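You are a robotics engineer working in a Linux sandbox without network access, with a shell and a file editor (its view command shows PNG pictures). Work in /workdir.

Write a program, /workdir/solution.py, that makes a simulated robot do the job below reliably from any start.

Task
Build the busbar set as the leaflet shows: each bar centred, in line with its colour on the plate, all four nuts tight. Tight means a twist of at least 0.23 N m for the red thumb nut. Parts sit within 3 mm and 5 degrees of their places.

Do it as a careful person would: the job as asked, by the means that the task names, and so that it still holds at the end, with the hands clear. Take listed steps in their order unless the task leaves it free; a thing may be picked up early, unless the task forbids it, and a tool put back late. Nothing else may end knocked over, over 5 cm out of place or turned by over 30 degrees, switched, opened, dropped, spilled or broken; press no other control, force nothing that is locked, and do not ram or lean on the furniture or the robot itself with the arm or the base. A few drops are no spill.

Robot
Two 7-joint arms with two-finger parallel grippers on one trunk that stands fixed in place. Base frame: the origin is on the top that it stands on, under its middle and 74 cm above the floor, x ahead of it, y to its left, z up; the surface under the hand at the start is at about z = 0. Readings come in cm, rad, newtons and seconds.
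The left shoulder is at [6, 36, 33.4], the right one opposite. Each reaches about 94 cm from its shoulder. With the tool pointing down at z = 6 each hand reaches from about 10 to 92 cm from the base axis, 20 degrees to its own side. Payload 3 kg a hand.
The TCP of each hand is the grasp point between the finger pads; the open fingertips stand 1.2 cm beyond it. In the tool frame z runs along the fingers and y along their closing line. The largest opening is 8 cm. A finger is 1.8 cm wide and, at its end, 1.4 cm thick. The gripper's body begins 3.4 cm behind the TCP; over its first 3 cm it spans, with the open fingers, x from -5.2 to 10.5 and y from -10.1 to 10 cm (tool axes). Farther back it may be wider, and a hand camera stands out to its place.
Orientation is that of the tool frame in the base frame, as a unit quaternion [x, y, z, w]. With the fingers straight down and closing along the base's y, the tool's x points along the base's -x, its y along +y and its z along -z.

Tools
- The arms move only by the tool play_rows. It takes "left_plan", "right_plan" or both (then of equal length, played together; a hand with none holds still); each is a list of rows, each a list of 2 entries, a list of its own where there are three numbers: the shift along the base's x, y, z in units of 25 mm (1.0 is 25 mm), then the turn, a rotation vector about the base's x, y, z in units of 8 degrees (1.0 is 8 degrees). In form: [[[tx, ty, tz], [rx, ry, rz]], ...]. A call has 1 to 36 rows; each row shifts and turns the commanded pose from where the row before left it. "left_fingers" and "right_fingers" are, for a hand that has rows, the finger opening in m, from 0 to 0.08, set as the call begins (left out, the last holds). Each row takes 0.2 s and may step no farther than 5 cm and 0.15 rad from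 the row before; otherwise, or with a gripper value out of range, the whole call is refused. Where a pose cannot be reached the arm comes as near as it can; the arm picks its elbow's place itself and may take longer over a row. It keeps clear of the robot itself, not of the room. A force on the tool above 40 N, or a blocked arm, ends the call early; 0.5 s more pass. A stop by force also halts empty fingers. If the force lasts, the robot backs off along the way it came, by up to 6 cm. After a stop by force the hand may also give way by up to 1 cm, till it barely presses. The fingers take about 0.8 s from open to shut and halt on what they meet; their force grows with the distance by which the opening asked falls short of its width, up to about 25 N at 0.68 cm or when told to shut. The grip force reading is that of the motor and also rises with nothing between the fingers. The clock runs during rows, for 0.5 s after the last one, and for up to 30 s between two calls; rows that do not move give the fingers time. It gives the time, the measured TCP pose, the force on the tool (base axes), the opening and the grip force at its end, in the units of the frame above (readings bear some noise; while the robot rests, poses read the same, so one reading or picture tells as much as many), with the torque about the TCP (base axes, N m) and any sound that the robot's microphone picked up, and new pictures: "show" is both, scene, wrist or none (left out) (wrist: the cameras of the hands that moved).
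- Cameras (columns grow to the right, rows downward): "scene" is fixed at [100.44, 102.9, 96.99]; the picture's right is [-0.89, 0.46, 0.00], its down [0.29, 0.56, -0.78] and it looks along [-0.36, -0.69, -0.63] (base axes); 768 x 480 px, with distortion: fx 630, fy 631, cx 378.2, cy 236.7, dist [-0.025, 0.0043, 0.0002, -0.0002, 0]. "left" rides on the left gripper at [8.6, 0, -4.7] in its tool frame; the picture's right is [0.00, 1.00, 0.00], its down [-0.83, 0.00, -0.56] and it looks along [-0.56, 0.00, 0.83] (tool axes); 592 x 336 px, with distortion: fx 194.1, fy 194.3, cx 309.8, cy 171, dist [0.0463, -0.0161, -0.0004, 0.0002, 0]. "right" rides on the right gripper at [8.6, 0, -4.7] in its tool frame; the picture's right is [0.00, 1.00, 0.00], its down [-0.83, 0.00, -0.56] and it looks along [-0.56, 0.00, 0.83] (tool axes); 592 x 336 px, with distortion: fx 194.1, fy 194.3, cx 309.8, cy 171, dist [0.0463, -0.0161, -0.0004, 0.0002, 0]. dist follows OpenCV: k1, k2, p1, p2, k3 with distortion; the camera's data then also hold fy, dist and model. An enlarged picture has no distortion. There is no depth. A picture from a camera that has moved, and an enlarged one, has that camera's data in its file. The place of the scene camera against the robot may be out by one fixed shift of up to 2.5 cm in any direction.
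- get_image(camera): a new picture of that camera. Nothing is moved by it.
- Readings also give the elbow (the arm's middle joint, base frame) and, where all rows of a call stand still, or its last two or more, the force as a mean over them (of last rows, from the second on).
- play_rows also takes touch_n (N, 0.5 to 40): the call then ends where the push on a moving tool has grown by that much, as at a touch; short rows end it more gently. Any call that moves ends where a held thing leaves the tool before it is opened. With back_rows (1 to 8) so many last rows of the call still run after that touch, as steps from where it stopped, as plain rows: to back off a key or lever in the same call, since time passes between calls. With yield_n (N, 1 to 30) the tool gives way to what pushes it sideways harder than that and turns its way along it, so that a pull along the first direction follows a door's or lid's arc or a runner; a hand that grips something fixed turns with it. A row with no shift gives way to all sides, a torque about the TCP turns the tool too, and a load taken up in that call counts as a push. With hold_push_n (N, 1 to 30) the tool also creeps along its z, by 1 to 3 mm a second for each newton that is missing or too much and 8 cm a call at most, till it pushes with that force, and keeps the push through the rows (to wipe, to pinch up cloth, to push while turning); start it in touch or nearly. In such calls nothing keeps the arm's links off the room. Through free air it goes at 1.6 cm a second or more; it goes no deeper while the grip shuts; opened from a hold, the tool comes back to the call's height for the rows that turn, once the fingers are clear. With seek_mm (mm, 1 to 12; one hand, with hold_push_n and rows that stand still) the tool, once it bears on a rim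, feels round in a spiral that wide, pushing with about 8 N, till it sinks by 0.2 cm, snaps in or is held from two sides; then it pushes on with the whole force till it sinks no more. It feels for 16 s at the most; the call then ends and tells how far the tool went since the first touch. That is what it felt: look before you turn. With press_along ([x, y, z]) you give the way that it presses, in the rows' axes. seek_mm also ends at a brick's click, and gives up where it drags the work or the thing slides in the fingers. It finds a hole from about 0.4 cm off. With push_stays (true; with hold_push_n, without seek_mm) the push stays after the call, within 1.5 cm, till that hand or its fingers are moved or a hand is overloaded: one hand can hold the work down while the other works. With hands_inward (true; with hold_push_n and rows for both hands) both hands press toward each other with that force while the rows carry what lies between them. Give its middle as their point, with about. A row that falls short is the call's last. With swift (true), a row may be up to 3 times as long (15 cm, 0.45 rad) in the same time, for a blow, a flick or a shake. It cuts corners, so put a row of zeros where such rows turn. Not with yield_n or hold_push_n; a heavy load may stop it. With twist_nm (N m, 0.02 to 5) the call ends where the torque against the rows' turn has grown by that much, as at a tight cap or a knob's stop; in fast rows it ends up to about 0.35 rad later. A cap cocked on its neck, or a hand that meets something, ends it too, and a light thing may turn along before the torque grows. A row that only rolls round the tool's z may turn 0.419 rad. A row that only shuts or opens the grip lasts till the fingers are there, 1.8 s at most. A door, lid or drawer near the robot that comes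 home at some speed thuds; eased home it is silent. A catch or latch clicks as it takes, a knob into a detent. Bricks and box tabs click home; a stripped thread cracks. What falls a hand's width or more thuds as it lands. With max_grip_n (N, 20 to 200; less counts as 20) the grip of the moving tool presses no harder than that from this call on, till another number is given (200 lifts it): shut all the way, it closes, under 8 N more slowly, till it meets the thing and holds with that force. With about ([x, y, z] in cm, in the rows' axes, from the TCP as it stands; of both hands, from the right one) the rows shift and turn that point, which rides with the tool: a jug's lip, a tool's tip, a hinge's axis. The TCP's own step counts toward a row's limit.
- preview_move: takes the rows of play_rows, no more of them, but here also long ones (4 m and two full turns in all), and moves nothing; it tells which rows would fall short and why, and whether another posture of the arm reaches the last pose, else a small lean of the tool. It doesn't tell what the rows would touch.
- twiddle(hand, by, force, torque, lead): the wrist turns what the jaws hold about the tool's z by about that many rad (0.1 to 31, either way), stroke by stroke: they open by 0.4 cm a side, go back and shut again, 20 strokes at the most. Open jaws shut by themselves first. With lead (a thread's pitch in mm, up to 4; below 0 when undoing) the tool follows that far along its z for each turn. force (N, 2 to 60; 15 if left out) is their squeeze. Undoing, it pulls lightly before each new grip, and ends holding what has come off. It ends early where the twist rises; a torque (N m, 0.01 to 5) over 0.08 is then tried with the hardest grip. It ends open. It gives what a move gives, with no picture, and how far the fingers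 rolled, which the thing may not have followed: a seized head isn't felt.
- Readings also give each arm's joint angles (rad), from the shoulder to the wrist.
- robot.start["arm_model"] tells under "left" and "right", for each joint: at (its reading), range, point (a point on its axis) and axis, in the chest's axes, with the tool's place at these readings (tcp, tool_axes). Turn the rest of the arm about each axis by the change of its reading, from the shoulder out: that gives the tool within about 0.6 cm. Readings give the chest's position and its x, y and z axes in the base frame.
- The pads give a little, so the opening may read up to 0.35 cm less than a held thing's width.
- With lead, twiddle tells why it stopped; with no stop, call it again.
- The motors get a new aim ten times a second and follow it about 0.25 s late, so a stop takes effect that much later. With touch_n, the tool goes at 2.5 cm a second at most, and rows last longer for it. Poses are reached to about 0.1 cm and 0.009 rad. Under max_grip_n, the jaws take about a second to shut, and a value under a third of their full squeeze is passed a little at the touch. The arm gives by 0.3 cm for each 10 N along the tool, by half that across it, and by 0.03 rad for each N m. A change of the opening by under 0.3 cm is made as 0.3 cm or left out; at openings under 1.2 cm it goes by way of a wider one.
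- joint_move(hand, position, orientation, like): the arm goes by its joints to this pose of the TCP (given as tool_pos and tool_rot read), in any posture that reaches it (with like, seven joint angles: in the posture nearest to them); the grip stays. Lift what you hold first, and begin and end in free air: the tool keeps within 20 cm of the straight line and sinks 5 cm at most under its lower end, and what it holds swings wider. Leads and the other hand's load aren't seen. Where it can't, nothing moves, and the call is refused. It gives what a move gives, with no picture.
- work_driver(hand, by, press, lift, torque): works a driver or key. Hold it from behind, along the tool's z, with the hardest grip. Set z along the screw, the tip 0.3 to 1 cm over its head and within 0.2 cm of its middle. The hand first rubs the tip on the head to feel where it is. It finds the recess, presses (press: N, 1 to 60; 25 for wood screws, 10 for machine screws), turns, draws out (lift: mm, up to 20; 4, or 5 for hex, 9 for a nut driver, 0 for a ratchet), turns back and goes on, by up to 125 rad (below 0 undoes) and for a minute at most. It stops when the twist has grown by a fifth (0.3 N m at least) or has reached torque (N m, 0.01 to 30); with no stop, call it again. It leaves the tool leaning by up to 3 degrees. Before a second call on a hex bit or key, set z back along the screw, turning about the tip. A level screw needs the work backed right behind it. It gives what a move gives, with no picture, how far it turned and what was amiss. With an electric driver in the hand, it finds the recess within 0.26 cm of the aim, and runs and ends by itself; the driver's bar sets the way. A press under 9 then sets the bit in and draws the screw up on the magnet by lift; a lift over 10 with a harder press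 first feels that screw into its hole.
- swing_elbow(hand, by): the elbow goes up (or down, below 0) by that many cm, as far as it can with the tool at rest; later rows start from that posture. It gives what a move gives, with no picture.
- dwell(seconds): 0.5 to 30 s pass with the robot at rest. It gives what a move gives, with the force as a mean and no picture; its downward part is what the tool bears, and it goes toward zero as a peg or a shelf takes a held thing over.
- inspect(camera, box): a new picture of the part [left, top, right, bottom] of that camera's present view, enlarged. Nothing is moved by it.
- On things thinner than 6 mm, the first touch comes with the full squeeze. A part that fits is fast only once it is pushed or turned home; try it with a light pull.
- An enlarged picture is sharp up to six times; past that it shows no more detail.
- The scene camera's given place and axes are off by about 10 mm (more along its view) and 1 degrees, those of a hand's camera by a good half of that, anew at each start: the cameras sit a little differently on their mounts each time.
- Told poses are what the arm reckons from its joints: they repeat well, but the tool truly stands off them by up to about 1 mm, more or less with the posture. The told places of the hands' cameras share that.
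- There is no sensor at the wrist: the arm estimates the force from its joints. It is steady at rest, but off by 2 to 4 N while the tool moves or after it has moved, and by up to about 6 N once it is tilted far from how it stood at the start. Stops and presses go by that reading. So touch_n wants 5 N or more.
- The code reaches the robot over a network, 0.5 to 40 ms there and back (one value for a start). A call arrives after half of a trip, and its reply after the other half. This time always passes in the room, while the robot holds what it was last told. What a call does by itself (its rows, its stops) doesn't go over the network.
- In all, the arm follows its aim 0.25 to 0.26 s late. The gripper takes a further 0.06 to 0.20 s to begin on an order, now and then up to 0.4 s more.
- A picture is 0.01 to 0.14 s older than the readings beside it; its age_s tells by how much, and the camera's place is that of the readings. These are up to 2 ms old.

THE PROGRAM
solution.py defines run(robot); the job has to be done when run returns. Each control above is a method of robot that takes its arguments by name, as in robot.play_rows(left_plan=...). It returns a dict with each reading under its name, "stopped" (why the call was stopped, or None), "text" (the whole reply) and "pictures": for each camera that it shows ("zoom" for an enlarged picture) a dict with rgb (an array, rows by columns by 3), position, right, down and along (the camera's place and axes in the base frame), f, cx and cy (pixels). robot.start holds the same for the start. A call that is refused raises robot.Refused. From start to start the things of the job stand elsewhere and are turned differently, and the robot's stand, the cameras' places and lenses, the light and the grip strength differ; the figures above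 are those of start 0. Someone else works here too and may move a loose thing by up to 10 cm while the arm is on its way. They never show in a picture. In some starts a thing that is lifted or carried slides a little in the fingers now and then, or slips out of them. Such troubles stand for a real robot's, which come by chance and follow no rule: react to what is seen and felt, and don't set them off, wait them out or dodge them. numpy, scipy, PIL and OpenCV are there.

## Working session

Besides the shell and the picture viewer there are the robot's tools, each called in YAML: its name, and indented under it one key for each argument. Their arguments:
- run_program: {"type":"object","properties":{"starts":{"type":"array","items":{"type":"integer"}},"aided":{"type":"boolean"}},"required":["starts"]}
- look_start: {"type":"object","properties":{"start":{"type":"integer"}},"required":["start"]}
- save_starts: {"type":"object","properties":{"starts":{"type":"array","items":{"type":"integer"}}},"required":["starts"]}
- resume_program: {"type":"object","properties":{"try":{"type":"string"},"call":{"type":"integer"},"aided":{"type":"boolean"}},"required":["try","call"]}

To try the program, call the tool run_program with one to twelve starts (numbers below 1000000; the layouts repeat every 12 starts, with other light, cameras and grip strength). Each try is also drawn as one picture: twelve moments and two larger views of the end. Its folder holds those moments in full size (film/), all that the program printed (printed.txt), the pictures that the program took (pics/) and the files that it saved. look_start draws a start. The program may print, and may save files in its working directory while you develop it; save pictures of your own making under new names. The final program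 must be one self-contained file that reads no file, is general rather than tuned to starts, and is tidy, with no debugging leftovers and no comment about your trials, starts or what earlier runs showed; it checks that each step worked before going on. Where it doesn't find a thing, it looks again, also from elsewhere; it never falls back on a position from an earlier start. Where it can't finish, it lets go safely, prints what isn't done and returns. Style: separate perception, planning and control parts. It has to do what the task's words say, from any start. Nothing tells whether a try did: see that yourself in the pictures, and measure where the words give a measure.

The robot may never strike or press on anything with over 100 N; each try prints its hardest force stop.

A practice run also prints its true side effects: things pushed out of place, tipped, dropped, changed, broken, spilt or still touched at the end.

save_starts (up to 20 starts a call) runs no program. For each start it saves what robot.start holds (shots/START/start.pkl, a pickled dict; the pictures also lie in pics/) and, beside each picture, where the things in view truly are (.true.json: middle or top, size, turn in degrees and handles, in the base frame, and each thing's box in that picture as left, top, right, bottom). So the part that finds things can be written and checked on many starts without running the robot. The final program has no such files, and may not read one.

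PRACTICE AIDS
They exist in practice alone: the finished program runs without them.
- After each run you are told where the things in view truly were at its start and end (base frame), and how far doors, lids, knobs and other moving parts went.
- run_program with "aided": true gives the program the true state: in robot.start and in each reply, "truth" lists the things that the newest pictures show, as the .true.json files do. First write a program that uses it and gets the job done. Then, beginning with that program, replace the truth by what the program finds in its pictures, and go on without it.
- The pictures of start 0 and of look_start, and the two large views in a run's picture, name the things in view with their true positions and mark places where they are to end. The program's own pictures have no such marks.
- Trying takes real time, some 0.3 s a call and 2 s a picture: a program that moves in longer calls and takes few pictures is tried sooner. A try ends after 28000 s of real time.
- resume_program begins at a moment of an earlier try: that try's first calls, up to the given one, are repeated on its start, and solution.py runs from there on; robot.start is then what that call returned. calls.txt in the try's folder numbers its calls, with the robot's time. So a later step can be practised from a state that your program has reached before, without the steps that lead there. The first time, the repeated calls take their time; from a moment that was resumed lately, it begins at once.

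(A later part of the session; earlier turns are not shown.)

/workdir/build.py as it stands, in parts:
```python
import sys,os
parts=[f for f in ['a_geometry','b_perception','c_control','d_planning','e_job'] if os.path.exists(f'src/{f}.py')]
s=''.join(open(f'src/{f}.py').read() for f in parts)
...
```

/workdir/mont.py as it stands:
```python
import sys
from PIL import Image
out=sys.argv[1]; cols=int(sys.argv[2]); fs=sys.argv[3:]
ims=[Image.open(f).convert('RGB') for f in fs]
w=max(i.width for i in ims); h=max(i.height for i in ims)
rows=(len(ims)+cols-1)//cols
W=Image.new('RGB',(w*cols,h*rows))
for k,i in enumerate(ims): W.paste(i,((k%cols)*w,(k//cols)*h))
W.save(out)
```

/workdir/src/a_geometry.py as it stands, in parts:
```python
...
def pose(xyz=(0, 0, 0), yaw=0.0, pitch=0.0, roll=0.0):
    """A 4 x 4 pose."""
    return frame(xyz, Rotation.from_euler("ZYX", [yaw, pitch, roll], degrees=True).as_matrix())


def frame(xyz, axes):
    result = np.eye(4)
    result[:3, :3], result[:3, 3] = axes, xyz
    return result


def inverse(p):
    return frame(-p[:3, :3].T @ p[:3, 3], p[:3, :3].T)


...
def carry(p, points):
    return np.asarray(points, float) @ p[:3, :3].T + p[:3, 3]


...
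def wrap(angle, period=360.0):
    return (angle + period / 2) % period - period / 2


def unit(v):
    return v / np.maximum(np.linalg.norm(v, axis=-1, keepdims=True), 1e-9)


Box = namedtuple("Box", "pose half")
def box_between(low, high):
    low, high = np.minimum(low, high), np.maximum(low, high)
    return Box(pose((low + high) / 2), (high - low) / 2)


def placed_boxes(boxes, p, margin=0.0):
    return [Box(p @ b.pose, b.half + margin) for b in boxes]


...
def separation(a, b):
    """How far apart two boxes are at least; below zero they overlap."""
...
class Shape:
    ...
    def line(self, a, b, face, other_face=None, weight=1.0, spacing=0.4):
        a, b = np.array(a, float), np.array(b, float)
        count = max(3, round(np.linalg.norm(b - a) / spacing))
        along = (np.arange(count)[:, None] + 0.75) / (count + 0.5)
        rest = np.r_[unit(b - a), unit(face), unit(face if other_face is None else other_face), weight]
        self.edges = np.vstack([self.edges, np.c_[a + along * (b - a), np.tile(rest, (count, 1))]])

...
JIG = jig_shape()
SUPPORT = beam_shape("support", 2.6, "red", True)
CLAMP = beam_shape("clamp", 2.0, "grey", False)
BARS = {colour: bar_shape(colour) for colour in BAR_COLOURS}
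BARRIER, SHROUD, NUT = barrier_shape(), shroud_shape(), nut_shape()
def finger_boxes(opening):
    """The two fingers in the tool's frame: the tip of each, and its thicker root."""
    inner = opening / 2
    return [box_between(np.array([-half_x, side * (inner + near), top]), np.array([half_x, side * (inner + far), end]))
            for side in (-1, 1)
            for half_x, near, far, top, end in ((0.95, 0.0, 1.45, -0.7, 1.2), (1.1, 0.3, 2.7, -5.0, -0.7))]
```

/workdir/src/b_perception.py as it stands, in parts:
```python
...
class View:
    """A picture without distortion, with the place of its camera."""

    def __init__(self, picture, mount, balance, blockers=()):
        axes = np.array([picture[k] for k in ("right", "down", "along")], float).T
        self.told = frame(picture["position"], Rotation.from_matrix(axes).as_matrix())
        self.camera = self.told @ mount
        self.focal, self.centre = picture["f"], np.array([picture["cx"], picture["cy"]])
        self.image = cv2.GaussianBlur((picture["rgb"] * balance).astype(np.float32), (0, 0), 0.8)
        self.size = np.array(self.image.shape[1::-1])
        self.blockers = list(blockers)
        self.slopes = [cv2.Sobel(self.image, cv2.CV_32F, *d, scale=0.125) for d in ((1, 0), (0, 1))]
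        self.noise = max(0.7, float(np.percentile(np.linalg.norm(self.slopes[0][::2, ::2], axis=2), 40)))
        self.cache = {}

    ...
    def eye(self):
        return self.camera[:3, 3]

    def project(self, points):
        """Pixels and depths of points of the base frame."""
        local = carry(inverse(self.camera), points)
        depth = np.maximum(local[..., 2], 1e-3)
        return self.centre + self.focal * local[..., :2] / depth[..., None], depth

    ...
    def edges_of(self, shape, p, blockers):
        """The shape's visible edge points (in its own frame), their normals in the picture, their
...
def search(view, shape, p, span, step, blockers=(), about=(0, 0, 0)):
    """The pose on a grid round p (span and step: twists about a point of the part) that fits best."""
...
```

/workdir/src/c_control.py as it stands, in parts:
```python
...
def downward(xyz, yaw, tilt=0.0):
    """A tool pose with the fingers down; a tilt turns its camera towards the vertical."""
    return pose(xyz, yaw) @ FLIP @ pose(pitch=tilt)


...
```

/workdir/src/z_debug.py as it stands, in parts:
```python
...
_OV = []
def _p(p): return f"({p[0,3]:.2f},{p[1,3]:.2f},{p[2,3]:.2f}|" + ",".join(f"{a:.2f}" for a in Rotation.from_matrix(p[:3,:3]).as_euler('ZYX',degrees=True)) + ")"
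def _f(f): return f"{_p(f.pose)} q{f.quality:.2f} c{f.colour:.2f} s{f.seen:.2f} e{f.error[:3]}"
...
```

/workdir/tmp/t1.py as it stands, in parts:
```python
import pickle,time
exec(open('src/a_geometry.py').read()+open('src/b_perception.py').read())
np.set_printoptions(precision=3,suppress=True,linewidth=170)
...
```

```bash
cd /workdir && ls runs runs/008_start0 runs/008_start0/pics | head -100; cat shots/0/pics/000_scene.true.json | head -c 3000; nproc; free -g
```

```text
runs:
002_start1
003_start1
004_start1
005_start1
006_start1
008_start0
008_start1
008_start10
008_start11
008_start2
008_start3
008_start4
008_start5
008_start6
008_start7
008_start8
008_start9

runs/008_start0:
calls.txt
film
film.png
pics
printed.txt
solution.py
views.pkl

runs/008_start0/pics:
000_left.json
000_left.png
000_right.json
000_right.png
000_scene.json
000_scene.png
003_zoom.json
003_zoom.png
006_zoom.json
006_zoom.png
008_zoom.json
008_zoom.png
011_zoom.json
011_zoom.png
013_zoom.json
013_zoom.png
015_zoom.json
015_zoom.png
018_zoom.json
018_zoom.png
020_zoom.json
020_zoom.png
024_zoom.json
024_zoom.png
027_zoom.json
027_zoom.png
029_zoom.json
029_zoom.png
032_zoom.json
032_zoom.png
034_zoom.json
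034_zoom.png
037_zoom.json
037_zoom.png
039_zoom.json
039_zoom.png
{"time_s": 0.0, "things": [{"name": "brown support", "centre": [66.0, 6.5, 1.3], "size": [2.8, 17.6, 2.6], "yaw": -172.0, "tilt": 0, "foot_top_z": [0.0, 2.6], "box": [290, 255, 343, 314]}, {"name": "grey clamp", "centre": [36.9, 29.3, 1.0], "size": [2.8, 17.6, 2.0], "yaw": -170.0, "tilt": 0, "foot_top_z": [0.0, 2.0], "box": [453, 280, 523, 340]}, {"name": "brown support", "centre": [60.3, 7.3, 1.3], "size": [2.8, 17.6, 2.6], "yaw": -173.0, "tilt": 0, "foot_top_z": [0.0, 2.6], "box": [315, 249, 368, 309]}, {"name": "grey clamp", "centre": [27.7, 34.9, 1.0], "size": [2.8, 17.6, 2.0], "yaw": 180.0, "tilt": 0, "foot_top_z": [0.0, 2.0], "box": [508, 280, 573, 346]}, {"name": "red busbar", "centre": [61.7, -29.3, 1.8], "size": [26.0, 0.5, 2.0], "yaw": 107.0, "tilt": 0, "foot_top_z": [0.8, 2.8], "box": [248, 169, 311, 218]}, {"name": "yellow busbar", "centre": [69.7, -26.8, 1.8], "size": [26.0, 0.5, 2.0], "yaw": 107.0, "tilt": 0, "foot_top_z": [0.8, 2.8], "box": [221, 181, 284, 232]}, {"name": "blue busbar", "centre": [57.7, -30.6, 1.8], "size": [26.0, 0.5, 2.0], "yaw": 107.0, "tilt": 0, "foot_top_z": [0.8, 2.8], "box": [260, 163, 324, 210]}, {"name": "black busbar", "centre": [65.7, -28.1, 1.8], "size": [26.0, 0.5, 2.0], "yaw": 107.0, "tilt": 0, "foot_top_z": [0.8, 2.8], "box": [235, 175, 297, 224]}, {"name": "phase barrier", "centre": [53.7, -31.8, 3.1], "size": [13.2, 0.3, 4.5], "yaw": 107.0, "tilt": 0, "foot_top_z": [0.8, 5.3], "box": [287, 158, 320, 193]}, {"name": "phase barrier", "centre": [49.7, -33.1, 3.1], "size": [13.2, 0.3, 4.5], "yaw": 107.0, "tilt": 0, "foot_top_z": [0.8, 5.3], "box": [299, 152, 332, 186]}, {"name": "phase barrier", "centre": [45.7, -34.3, 3.1], "size": [13.2, 0.3, 4.5], "yaw": 107.0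, "tilt": 0, "foot_top_z": [0.8, 5.3], "box": [311, 147, 344, 181]}, {"name": "clear shroud", "centre": [50.9, 35.0, 1.2], "size": [20.4, 17.6, 2.4], "yaw": 87.0, "tilt": 0, "foot_top_z": [0.0, 2.4], "box": [381, 305, 510, 408]}, {"name": "red thumb nut", "centre": [66.2, -6.5, 0.8], "size": [3.0, 3.0, 1.6], "yaw": 95.0, "tilt": 0, "foot_top_z": [0.0, 1.6], "box": [287, 244, 300, 257]}, {"name": "red thumb nut", "centre": [60.6, -5.4, 0.8], "size": [3.0, 3.0, 1.6], "yaw": 100.0, "tilt": 0, "foot_top_z": [0.0, 1.6], "box": [311, 240, 324, 252]}, {"name": "red thumb nut", "centre": [63.3, 19.8, 0.8], "size": [3.0, 3.0, 1.6], "yaw": 95.0, "tilt": 0, "foot_top_z": [0.0, 1.6], "box": [346, 313, 360, 328]}, {"name": "red thumb nut", "centre": [55.2, 20.4, 0.8], "size": [3.0, 3.0, 1.6], "yaw": 100.0, "tilt": 0, "foot_top_z": [0.0, 1.6], "box": [382, 302, 396, 317]}]}2
               total        used        free      shared  buff/cache   available
Mem:               3           0           3           0           0           3
Swap:              0           0           0
```

View /workdir/start0/pics/000_scene.png

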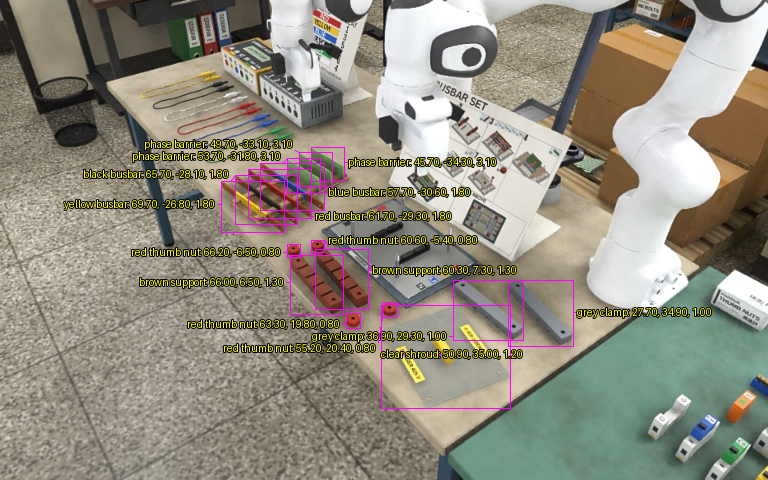

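```bash
cd /workdir && cat > tmp/chk8.py <<'E'
import re,json,numpy as np
for s in range(12):
    T=json.load(open(f'shots/{s}/pics/000_scene.true.json'))['things']
    out=[]
    for l in open(f'runs/008_start{s}/printed.txt'):
        m=re.match(r'FOUND (\w+ bar|barrier) \((.*?)\|(.*?)\) q(\S+) c(\S+) s(\S+) e.*\] (\S+)',l)
        if not m: continue
        p=np.array(eval(m[2])); nm=m[1].replace(' bar',' busbar').replace('barrier','phase barrier')
        c=[t for t in T if t['name']==nm]
        if not c: out.append(f'{m[1]}:?{m[7]}'); continue
        t=min(c,key=lambda t:np.hypot(*(np.array(t['centre'][:2])-p[:2])))
        d=p[:2]-t['centre'][:2]; a=np.radians(t['yaw'])
        out.append(f"{m[1][:4]}:{d@[np.cos(a),np.sin(a)]:.1f},{d@[-np.sin(a),np.cos(a)]:.1f}/{m[7]}")
    print(s,' '.join(out))
E
python3 tmp/chk8.py; grep -h MOUNT runs/008_start*/printed.txt | head -24; cat runs/008_start0/calls.txt | head -20
```

```text
0 red :-0.1,-0.1/0.96 yell:-0.1,-0.1/0.76 blue:-0.0,-0.1/0.96 blue:-31.6,11.0/0.36 blac:-0.1,-0.1/0.97 blac:20.0,17.3/0.43 blac:-30.5,40.4/0.42 blac:-21.7,37.0/0.41 barr:-0.0,-0.0/0.97 barr:-0.1,-0.0/0.94 barr:-0.1,-0.0/0.92
1 red :-0.1,0.0/0.88 red :26.7,-16.1/0.36 yell:0.0,-0.1/0.94 blue:-0.0,0.0/1.0 blac:-0.0,-0.1/0.87 blac:33.0,7.4/0.42 blac:20.8,4.1/0.37 barr:-0.0,0.0/1.0 barr:-0.0,0.0/0.97 barr:-0.0,0.0/0.96 barr:-22.7,-5.1/0.37
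2 red :-0.0,0.0/1.0 red :16.7,-33.6/0.56 red :20.8,-29.9/0.48 yell:0.1,0.1/0.84 blue:0.0,0.1/0.97 blac:-0.1,0.0/0.93 blac:26.2,-10.4/0.44 blac:13.6,-9.2/0.38 barr:0.0,-0.0/0.91
3 red :0.0,-0.0/0.93 yell:-0.0,-0.0/0.95 blue:0.0,-0.0/0.94 blac:0.0,0.0/0.86 blac:0.0,9.0/0.72 blac:19.1,3.0/0.65 barr:0.1,0.0/1.0 barr:0.0,-0.0/1.0 barr:0.1,0.0/0.98
4 red :-0.0,-0.0/0.9 red :21.8,-0.8/0.4 yell:-0.0,0.0/0.93 blue:-0.1,0.0/0.96 blac:-0.1,0.0/0.92 blac:15.1,19.3/0.49 blac:-28.7,30.7/0.42 barr:-0.1,0.0/0.99 barr:-0.1,0.0/0.96 barr:-0.1,-0.0/0.93
5 red :-0.1,-0.1/0.96 yell:-0.1,-0.0/0.97 blue:-0.1,-0.1/0.74 blac:-0.1,-0.0/0.97 blac:20.7,9.8/0.47 barr:-0.1,0.0/1.0 barr:-0.1,0.0/0.96 barr:-0.0,-0.0/0.94
6 red :0.1,-0.0/0.92 yell:0.1,-0.1/0.93 blue:0.1,0.0/1.0 blac:0.1,-0.0/0.99 blac:21.6,5.8/0.51 barr:0.1,-0.0/0.97 barr:0.0,0.0/0.96 barr:0.0,-0.0/0.95
7 red :-0.1,0.0/0.91 yell:-0.1,0.0/0.96 blue:-0.0,-0.0/0.95 blac:-0.1,0.0/0.97 blac:15.5,9.1/0.5 blac:27.0,14.6/0.44 barr:0.0,4.2/0.97 barr:-0.0,0.0/0.95 barr:-0.0,-0.0/0.93 barr:-28.2,-5.5/0.38
8 red :-0.1,-0.0/0.91 red :27.4,-2.1/0.37 yell:-0.1,-0.0/0.89 blue:-0.1,-0.0/0.95 blac:-0.1,0.0/0.87 blac:20.5,13.2/0.46 blac:32.1,11.9/0.43 barr:-0.1,0.0/1.0 barr:-0.0,0.0/0.97 barr:-0.1,-0.0/0.9 barr:-23.2,-0.3/0.39
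9 red :-0.0,-0.1/0.98 red :35.0,-5.1/0.52 red :30.8,-0.6/0.45 yell:-0.0,-0.1/0.98 blue:-0.0,-0.1/1.0 blac:0.0,-0.1/0.97 blac:18.5,11.6/0.46 blac:32.8,-0.3/0.44 barr:0.0,0.0/0.96 barr:0.0,-0.1/0.96
10 red :-0.0,0.0/1.0 red :33.2,-1.7/0.6 red :31.9,-7.9/0.44 yell:-0.1,0.1/0.92 blue:0.0,0.1/0.94 blac:0.0,0.0/0.86 blac:25.8,17.5/0.45 blac:15.9,8.2/0.4 barr:-0.1,0.1/0.95
11 red :0.1,-0.0/0.94 yell:0.1,0.1/0.97 yell:0.5,16.0/0.45 yell:1.0,20.7/0.35 blue:0.0,0.1/0.97 blac:-0.0,0.1/0.95 blac:16.9,6.1/0.46 blac:-26.3,27.7/0.44 barr:0.1,0.1/1.0 barr:0.1,0.0/0.97 barr:0.0,0.1/0.97
MOUNT [ 0.3  -0.45 -0.11 -0.18 -0.01  0.19] (43.43,3.03,1.30|9.72,-0.09,0.02) 0.4315799589340935
MOUNT [-0.19 -0.7   0.72 -0.38  0.26  0.13] (43.39,3.04,1.30|9.88,-0.07,-0.02) 0.5766935920052519
MOUNT [-0.17 -0.26 -0.33  0.17  0.    0.01] (44.44,-7.31,1.30|-4.34,-0.02,-0.07) 0.5435120634210447
MOUNT [0.18 0.53 0.77 0.34 0.02 0.42] (44.42,-7.33,1.30|-4.36,-0.03,0.10) 0.6417958509076576
MOUNT [-0.67 -0.29  0.66 -0.36  0.23  0.28] (41.81,-8.07,1.30|-8.60,0.02,0.01) 0.42029519940098753
MOUNT [-0.33  0.05 -0.86 -0.3  -0.02  0.08] (41.82,-8.03,1.30|-8.46,-0.01,0.02) 0.5352779878828509
MOUNT [-0.06 -0.04 -0.23 -0.03  0.19  0.35] (46.48,-1.29,1.30|3.53,0.07,0.06) 0.4569434726243037
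MOUNT [ 0.85  0.35  0.11  0.83 -0.04 -0.14] (46.44,-1.35,1.30|3.54,0.02,0.09) 0.900227757756504
MOUNT [-0.22 -0.56 -0.09 -0.31  0.22  0.12] (45.45,-8.47,1.30|-7.74,0.04,-0.03) 0.34581056067639976
MOUNT [ 0.27 -0.2   0.06  0.69 -0.34 -0.24] (45.42,-8.49,1.30|-7.74,0.02,-0.03) 0.3827244568772697
MOUNT [-0.13 -0.4  -0.32 -0.04  0.15 -0.09] (45.61,2.77,1.30|-4.12,0.01,0.01) 0.40632706713242817
MOUNT [ 0.21 -0.51 -1.07 -0.13  0.49  0.02] (45.71,2.75,1.30|-4.12,-0.02,-0.03) 0.7454766594902977
MOUNT [-0.38  0.05  0.2  -0.36 -0.7  -0.08] (46.26,-2.65,1.30|0.53,-0.02,0.04) 0.412428873460626
MOUNT [-0.58 -0.33 -0.55 -0.13 -0.16 -0.13] (46.28,-2.61,1.30|0.48,-0.06,-0.03) 0.727360253159703
MOUNT [-0.45  0.29  0.66  0.06  0.07  0.36] (44.57,-3.40,1.30|0.53,-0.02,0.03) 0.45688593962644813
MOUNT [ 0.23  0.39  0.74  0.22  0.31 -0.38] (44.50,-3.40,1.30|0.60,0.01,0.00) 0.6737704557168752
MOUNT [-0.04 -0.57  0.05 -0.05 -0.07 -0.13] (45.65,-1.38,1.30|0.05,-0.01,0.02) 0.5031202674209646
MOUNT [ 0.38 -0.24  0.64 -0.47  0.21 -0.48] (45.68,-1.47,1.30|-0.04,0.02,-0.05) 0.4768309956214384
MOUNT [ 0.06  0.64 -0.38  0.03 -0.27  0.05] (45.97,-6.19,1.30|-5.87,0.04,-0.05) 0.5263543751482952
MOUNT [ 0.39 -0.29 -0.34  0.07  0.35  0.41] (46.05,-6.13,1.30|-5.54,0.01,-0.05) 0.5253424018323208
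MOUNT [-0.32 -0.04 -0.07 -0.18 -0.01 -0.07] (45.38,-5.74,1.30|-4.77,-0.04,0.03) 0.4905183398036895
MOUNT [-0.5   0.18  1.05 -0.22 -0.13  0.43] (45.35,-5.74,1.30|-4.61,-0.02,-0.02) 0.5958950532931584
MOUNT [-0.19 -0.05 -0.69 -0.55 -0.25  0.2 ] (42.79,-7.87,1.30|-6.58,-0.04,-0.03) 0.5400475909099055
MOUNT [-0.15 -0.13 -0.22 -0.38 -0.14 -0.79] (42.75,-7.91,1.30|-6.49,-0.05,-0.06) 0.4909806748714001
1 2.8 s play_rows
2 4.9 s play_rows
3 5.0 s inspect
4 7.9 s play_rows
5 7.9 s inspect
6 9.9 s play_rows
7 9.9 s inspect
8 13.6 s play_rows
9 13.6 s inspect
10 16.7 s play_rows
11 16.8 s inspect
12 18.4 s play_rows
13 18.4 s inspect
14 24.0 s play_rows
15 24.1 s inspect
16 27.5 s play_rows
17 27.5 s inspect
18 33.3 s play_rows
19 37.1 s play_rows
20 37.1 s inspect
```

```bash
cd /workdir && python3 mont.py tmp/m.png 3 $(for s in 0 1 2 3 4 5 6 7 8 9 10 11; do echo runs/008_start$s/pics/015_zoom.png; done) && python3 -c "
from PIL import Image; print(Image.open('/workdir/tmp/m.png').size)"
```

```text
Traceback (most recent call last):
  File "/workdir/mont.py", line 4, in <module>
    ims=[Image.open(f).convert('RGB') for f in fs]
         ~~~~~~~~~~^^^
FileNotFoundError: [Errno 2] No such file or directory: 'runs/008_start5/pics/015_zoom.png'
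```

```bash
cd /workdir && cat > tmp/vw.py <<'E'
"""dev helpers: load views.pkl of a run, rebuild View objects, draw overlays"""
import sys,pickle,cv2,numpy as np,glob,os
sys.path.insert(0,'/workdir')
src=''.join(open(f'/workdir/src/{f}.py').read() for f in ['a_geometry','b_perception','c_control','d_planning'] if os.path.exists(f'/workdir/src/{f}.py'))
exec(compile(src,'lib','exec'),globals())
np.set_printoptions(precision=2,suppress=True,linewidth=200)
def load(run): return pickle.load(open(f'/workdir/runs/{run}/views.pkl','rb'))
def rgb(d): return cv2.imdecode(d['jpg'],1)
def view(d,mount=None):
    p=dict(d); p['rgb']=rgb(d); v=View(p,d['mount'] if mount is None else mount,d['balance'])
    if 'tool' in d: v.blockers=placed_boxes(finger_boxes(d['opening']),d['tool'],0.1)
    return v
def P(p): return f"({p[0,3]:.2f},{p[1,3]:.2f},{p[2,3]:.2f}|" + ",".join(f"{a:.2f}" for a in Rotation.from_matrix(p[:3,:3]).as_euler('ZYX',degrees=True)) + ")"
def F(f): return f"{P(f.pose)} q{f.quality:.2f} c{f.colour:.2f} s{f.seen:.2f} e{f.error[:3]}"
SH={s.name:s for s in [JIG,SUPPORT,CLAMP,BARRIER,SHROUD,NUT,*BARS.values()]}
def draw(d,fits=None,scale=1,label=''):
    v=view(d); im=cv2.resize(rgb(d),None,fx=scale,fy=scale,interpolation=cv2.INTER_CUBIC)
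    for f in (d['fits'] if fits is None else fits):
        s=SH.get(f['shape'])
        if s is None: continue
        pts=v.edges_of(s,f['pose'],[Box(*b) for b in f.get('blockers',[])])[0]
        col=(0,255,0) if f.get('q',1)>.7 else (255,255,0) if f.get('q',1)>.5 else (255,0,255)
        for u in (v.project(carry(f['pose'],pts))[0]+.5)*scale-.5: cv2.circle(im,tuple(int(x*8) for x in u),6,col,-1,cv2.LINE_AA,3)
    cv2.putText(im,label,(4,16),0,.55,(255,255,255),2); cv2.putText(im,label,(4,16),0,.55,(0,0,0),1)
    return im
def sheet(ims,cols,out,w=None):
    if w: ims=[cv2.resize(i,(w,round(i.shape[0]*w/i.shape[1])),interpolation=cv2.INTER_AREA) for i in ims]
    H=max(i.shape[0] for i in ims); W=max(i.shape[1] for i in ims)
    S=np.zeros((H*((len(ims)+cols-1)//cols),W*cols,3),np.uint8)
    for k,i in enumerate(ims): S[k//cols*H:k//cols*H+i.shape[0],k%cols*W:k%cols*W+i.shape[1]]=i
    cv2.imwrite(out,S[...,::-1])
if __name__=='__main__':
    a=sys.argv[1:]; plain='-p' in a; a=[x for x in a if x!='-p']
    V=load(a[0]); ns=[int(x) for x in a[1:]]
    sheet([draw(V[n],[] if plain else None,1 if len(ns)>2 else 2,str(n)) for n in ns],1 if len(ns)<3 else 2 if len(ns)<7 else 3,'/workdir/tmp/m.png')
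E
python3 - <<'E'
import sys; sys.path.insert(0,'/workdir/tmp')
from vw import *
ims=[]
for s in range(12):
    V=load(f'008_start{s}'); ims.append(draw(V[5],[],1,str(s)))
print(ims[0].shape)
sheet(ims,3,'/workdir/tmp/m.png')
E
```

```text
(335, 592, 3)
```

View /workdir/tmp/m.png

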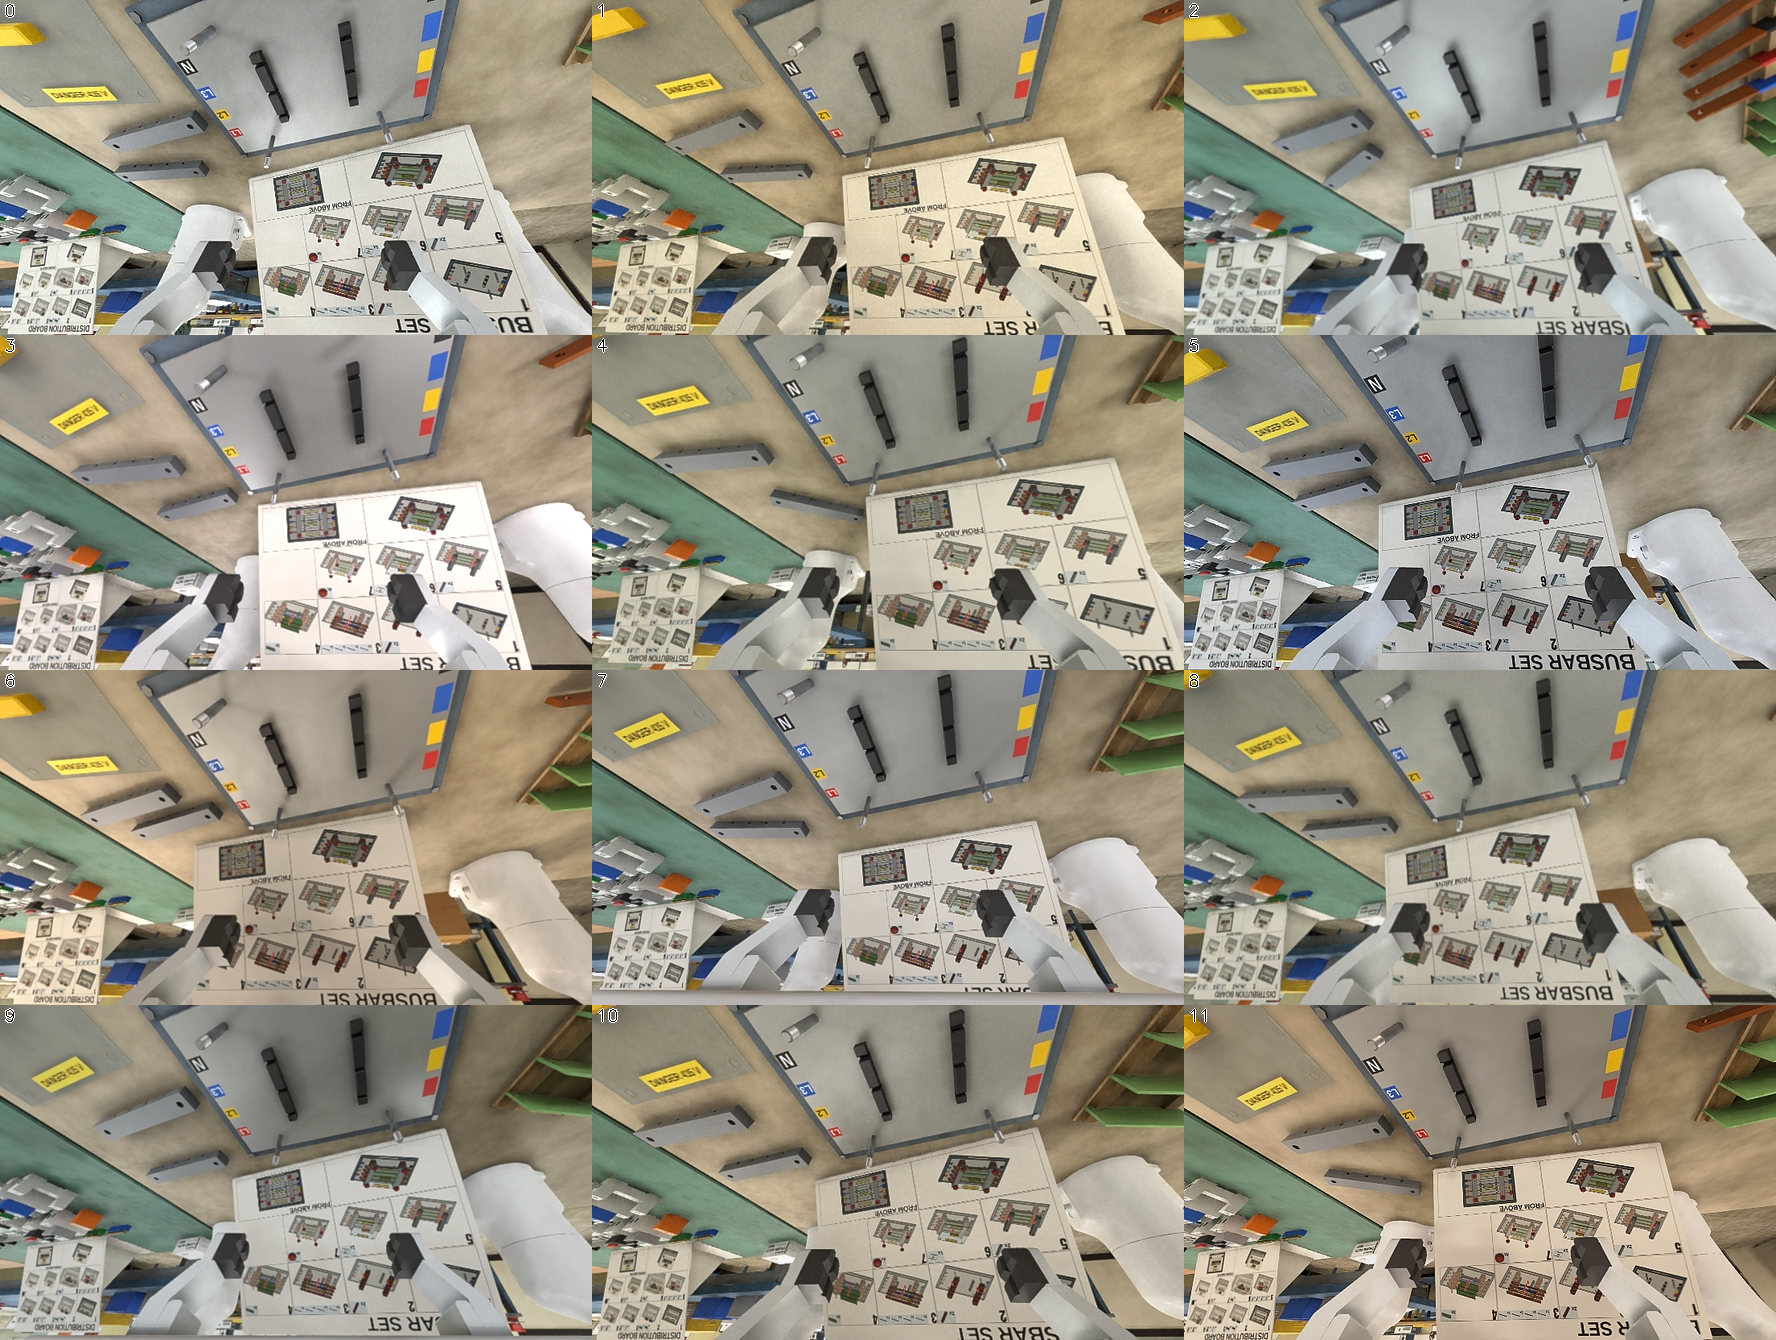

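```bash
cd /workdir && python3 - <<'E'
import sys,re; sys.path.insert(0,'/workdir/tmp')
from vw import *
C={0:[(250,179),(470,125)],1:[(251,174),(471,138)],2:[(225,188),(422,141)],3:[(257,170),(482,148)],4:[(274,162),(522,123)],5:[(223,170),(412,129)],6:[(194,175),(406,142)],7:[(247,184),(445,151)],8:[(201,182),(393,139)],9:[(235,166),(444,124)],10:[(229,167),(447,123)],11:[(250,164),(477,139)]}
side={0:(252,330),1:(853-592,330),3:(268,330),4:(897-592,330),11:(1436-1184,330)}
for s in range(12):
    V=load(f'008_start{s}'); v=view(V[5])
    m=re.search(r'MOUNT .*\((.*?)\|(.*?),',open(f'runs/008_start{s}/printed.txt').read()); j=pose(eval(m[1]),float(m[2]))
    def ray(u): return v.camera[:3,:3]@np.r_[(np.array(u)-v.centre)/v.focal,1]
    pts=[v.eye+ray(u)*(0.1-v.eye[2])/ray(u)[2] for u in C[s]]
    loc=carry(inverse(j),pts)
    d=unit(loc[1]-loc[0]); n=np.array([-d[1],d[0],0]); 
    dist=[ (np.array([-7.5,y,0])-loc[0])@n for y in (8.5,-8.5)]
    s_=''
    if s in side:
        dd=unit(pts[1]-pts[0]); r=ray(side[s]); t=((pts[0]-v.eye)@dd)/(r@dd); q=v.eye+t*r-pts[0]; s_=f'up {q[2]:.1f} back {np.hypot(*q[:2]):.1f} lean {np.degrees(np.arctan2(np.hypot(*q[:2]),q[2])):.0f}'
    print(s,np.array(pts)[:,:2].ravel(),'jig',loc[:,:2].ravel(),'len %.1f'%np.linalg.norm(pts[1]-pts[0]),'stud dist',np.array(dist),s_)
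E
```

```text
0 [ 22.41  18.75  32.94 -22.36] jig [-18.07  19.05 -14.62 -23.26] len 42.4 stud dist [9.68 8.3 ] up 25.5 back 10.4 lean 22
1 [ 29.9   12.97  25.61 -29.09] jig [-16.04  19.12 -17.13 -23.15] len 42.3 stud dist [8.81 9.25] up 25.4 back 15.8 lean 32
2 [ 30.1   21.33  27.72 -21.24] jig [-19.22  27.46 -15.85 -15.04] len 42.6 stud dist [10.19  8.84] 
3 [ 31.93  20.59  23.76 -21.99] jig [-14.92  16.8  -20.01 -26.26] len 43.4 stud dist [ 8.34 10.34] up 25.2 back 19.8 lean 38
4 [ 30.83  11.48  29.57 -31.17] jig [-15.3   14.28 -16.95 -28.37] len 42.7 stud dist [8.02 8.68] up 25.8 back 28.0 lean 47
5 [ 29.14  21.15  30.35 -15.82] jig [-15.2   24.69 -14.33 -12.29] len 37.0 stud dist [7.32 6.92] 
6 [ 32.83  29.5   30.76 -13.52] jig [-12.79  30.89 -14.9  -12.12] len 43.1 stud dist [6.38 7.21] 
7 [ 26.85  18.38  22.5  -24.02] jig [-21.53  22.48 -21.53 -20.14] len 42.6 stud dist [14.03 14.03] 
8 [ 30.78  28.21  29.44 -14.13] jig [-17.38  32.62 -15.19  -9.68] len 42.4 stud dist [8.62 7.74] 
9 [ 30.95  15.57  26.77 -24.29] jig [-14.44  21.93 -14.03 -18.15] len 40.1 stud dist [6.81 6.63] 
10 [ 31.49  16.44  25.73 -23.11] jig [-13.87  22.69 -13.65 -17.27] len 40.0 stud dist [6.29 6.2 ] 
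11 [ 31.12  14.95  29.16 -27.83] jig [-14.34  17.15 -18.92 -25.43] len 42.8 stud dist [7.72 9.54] up 25.7 back 14.7 lean 30
```

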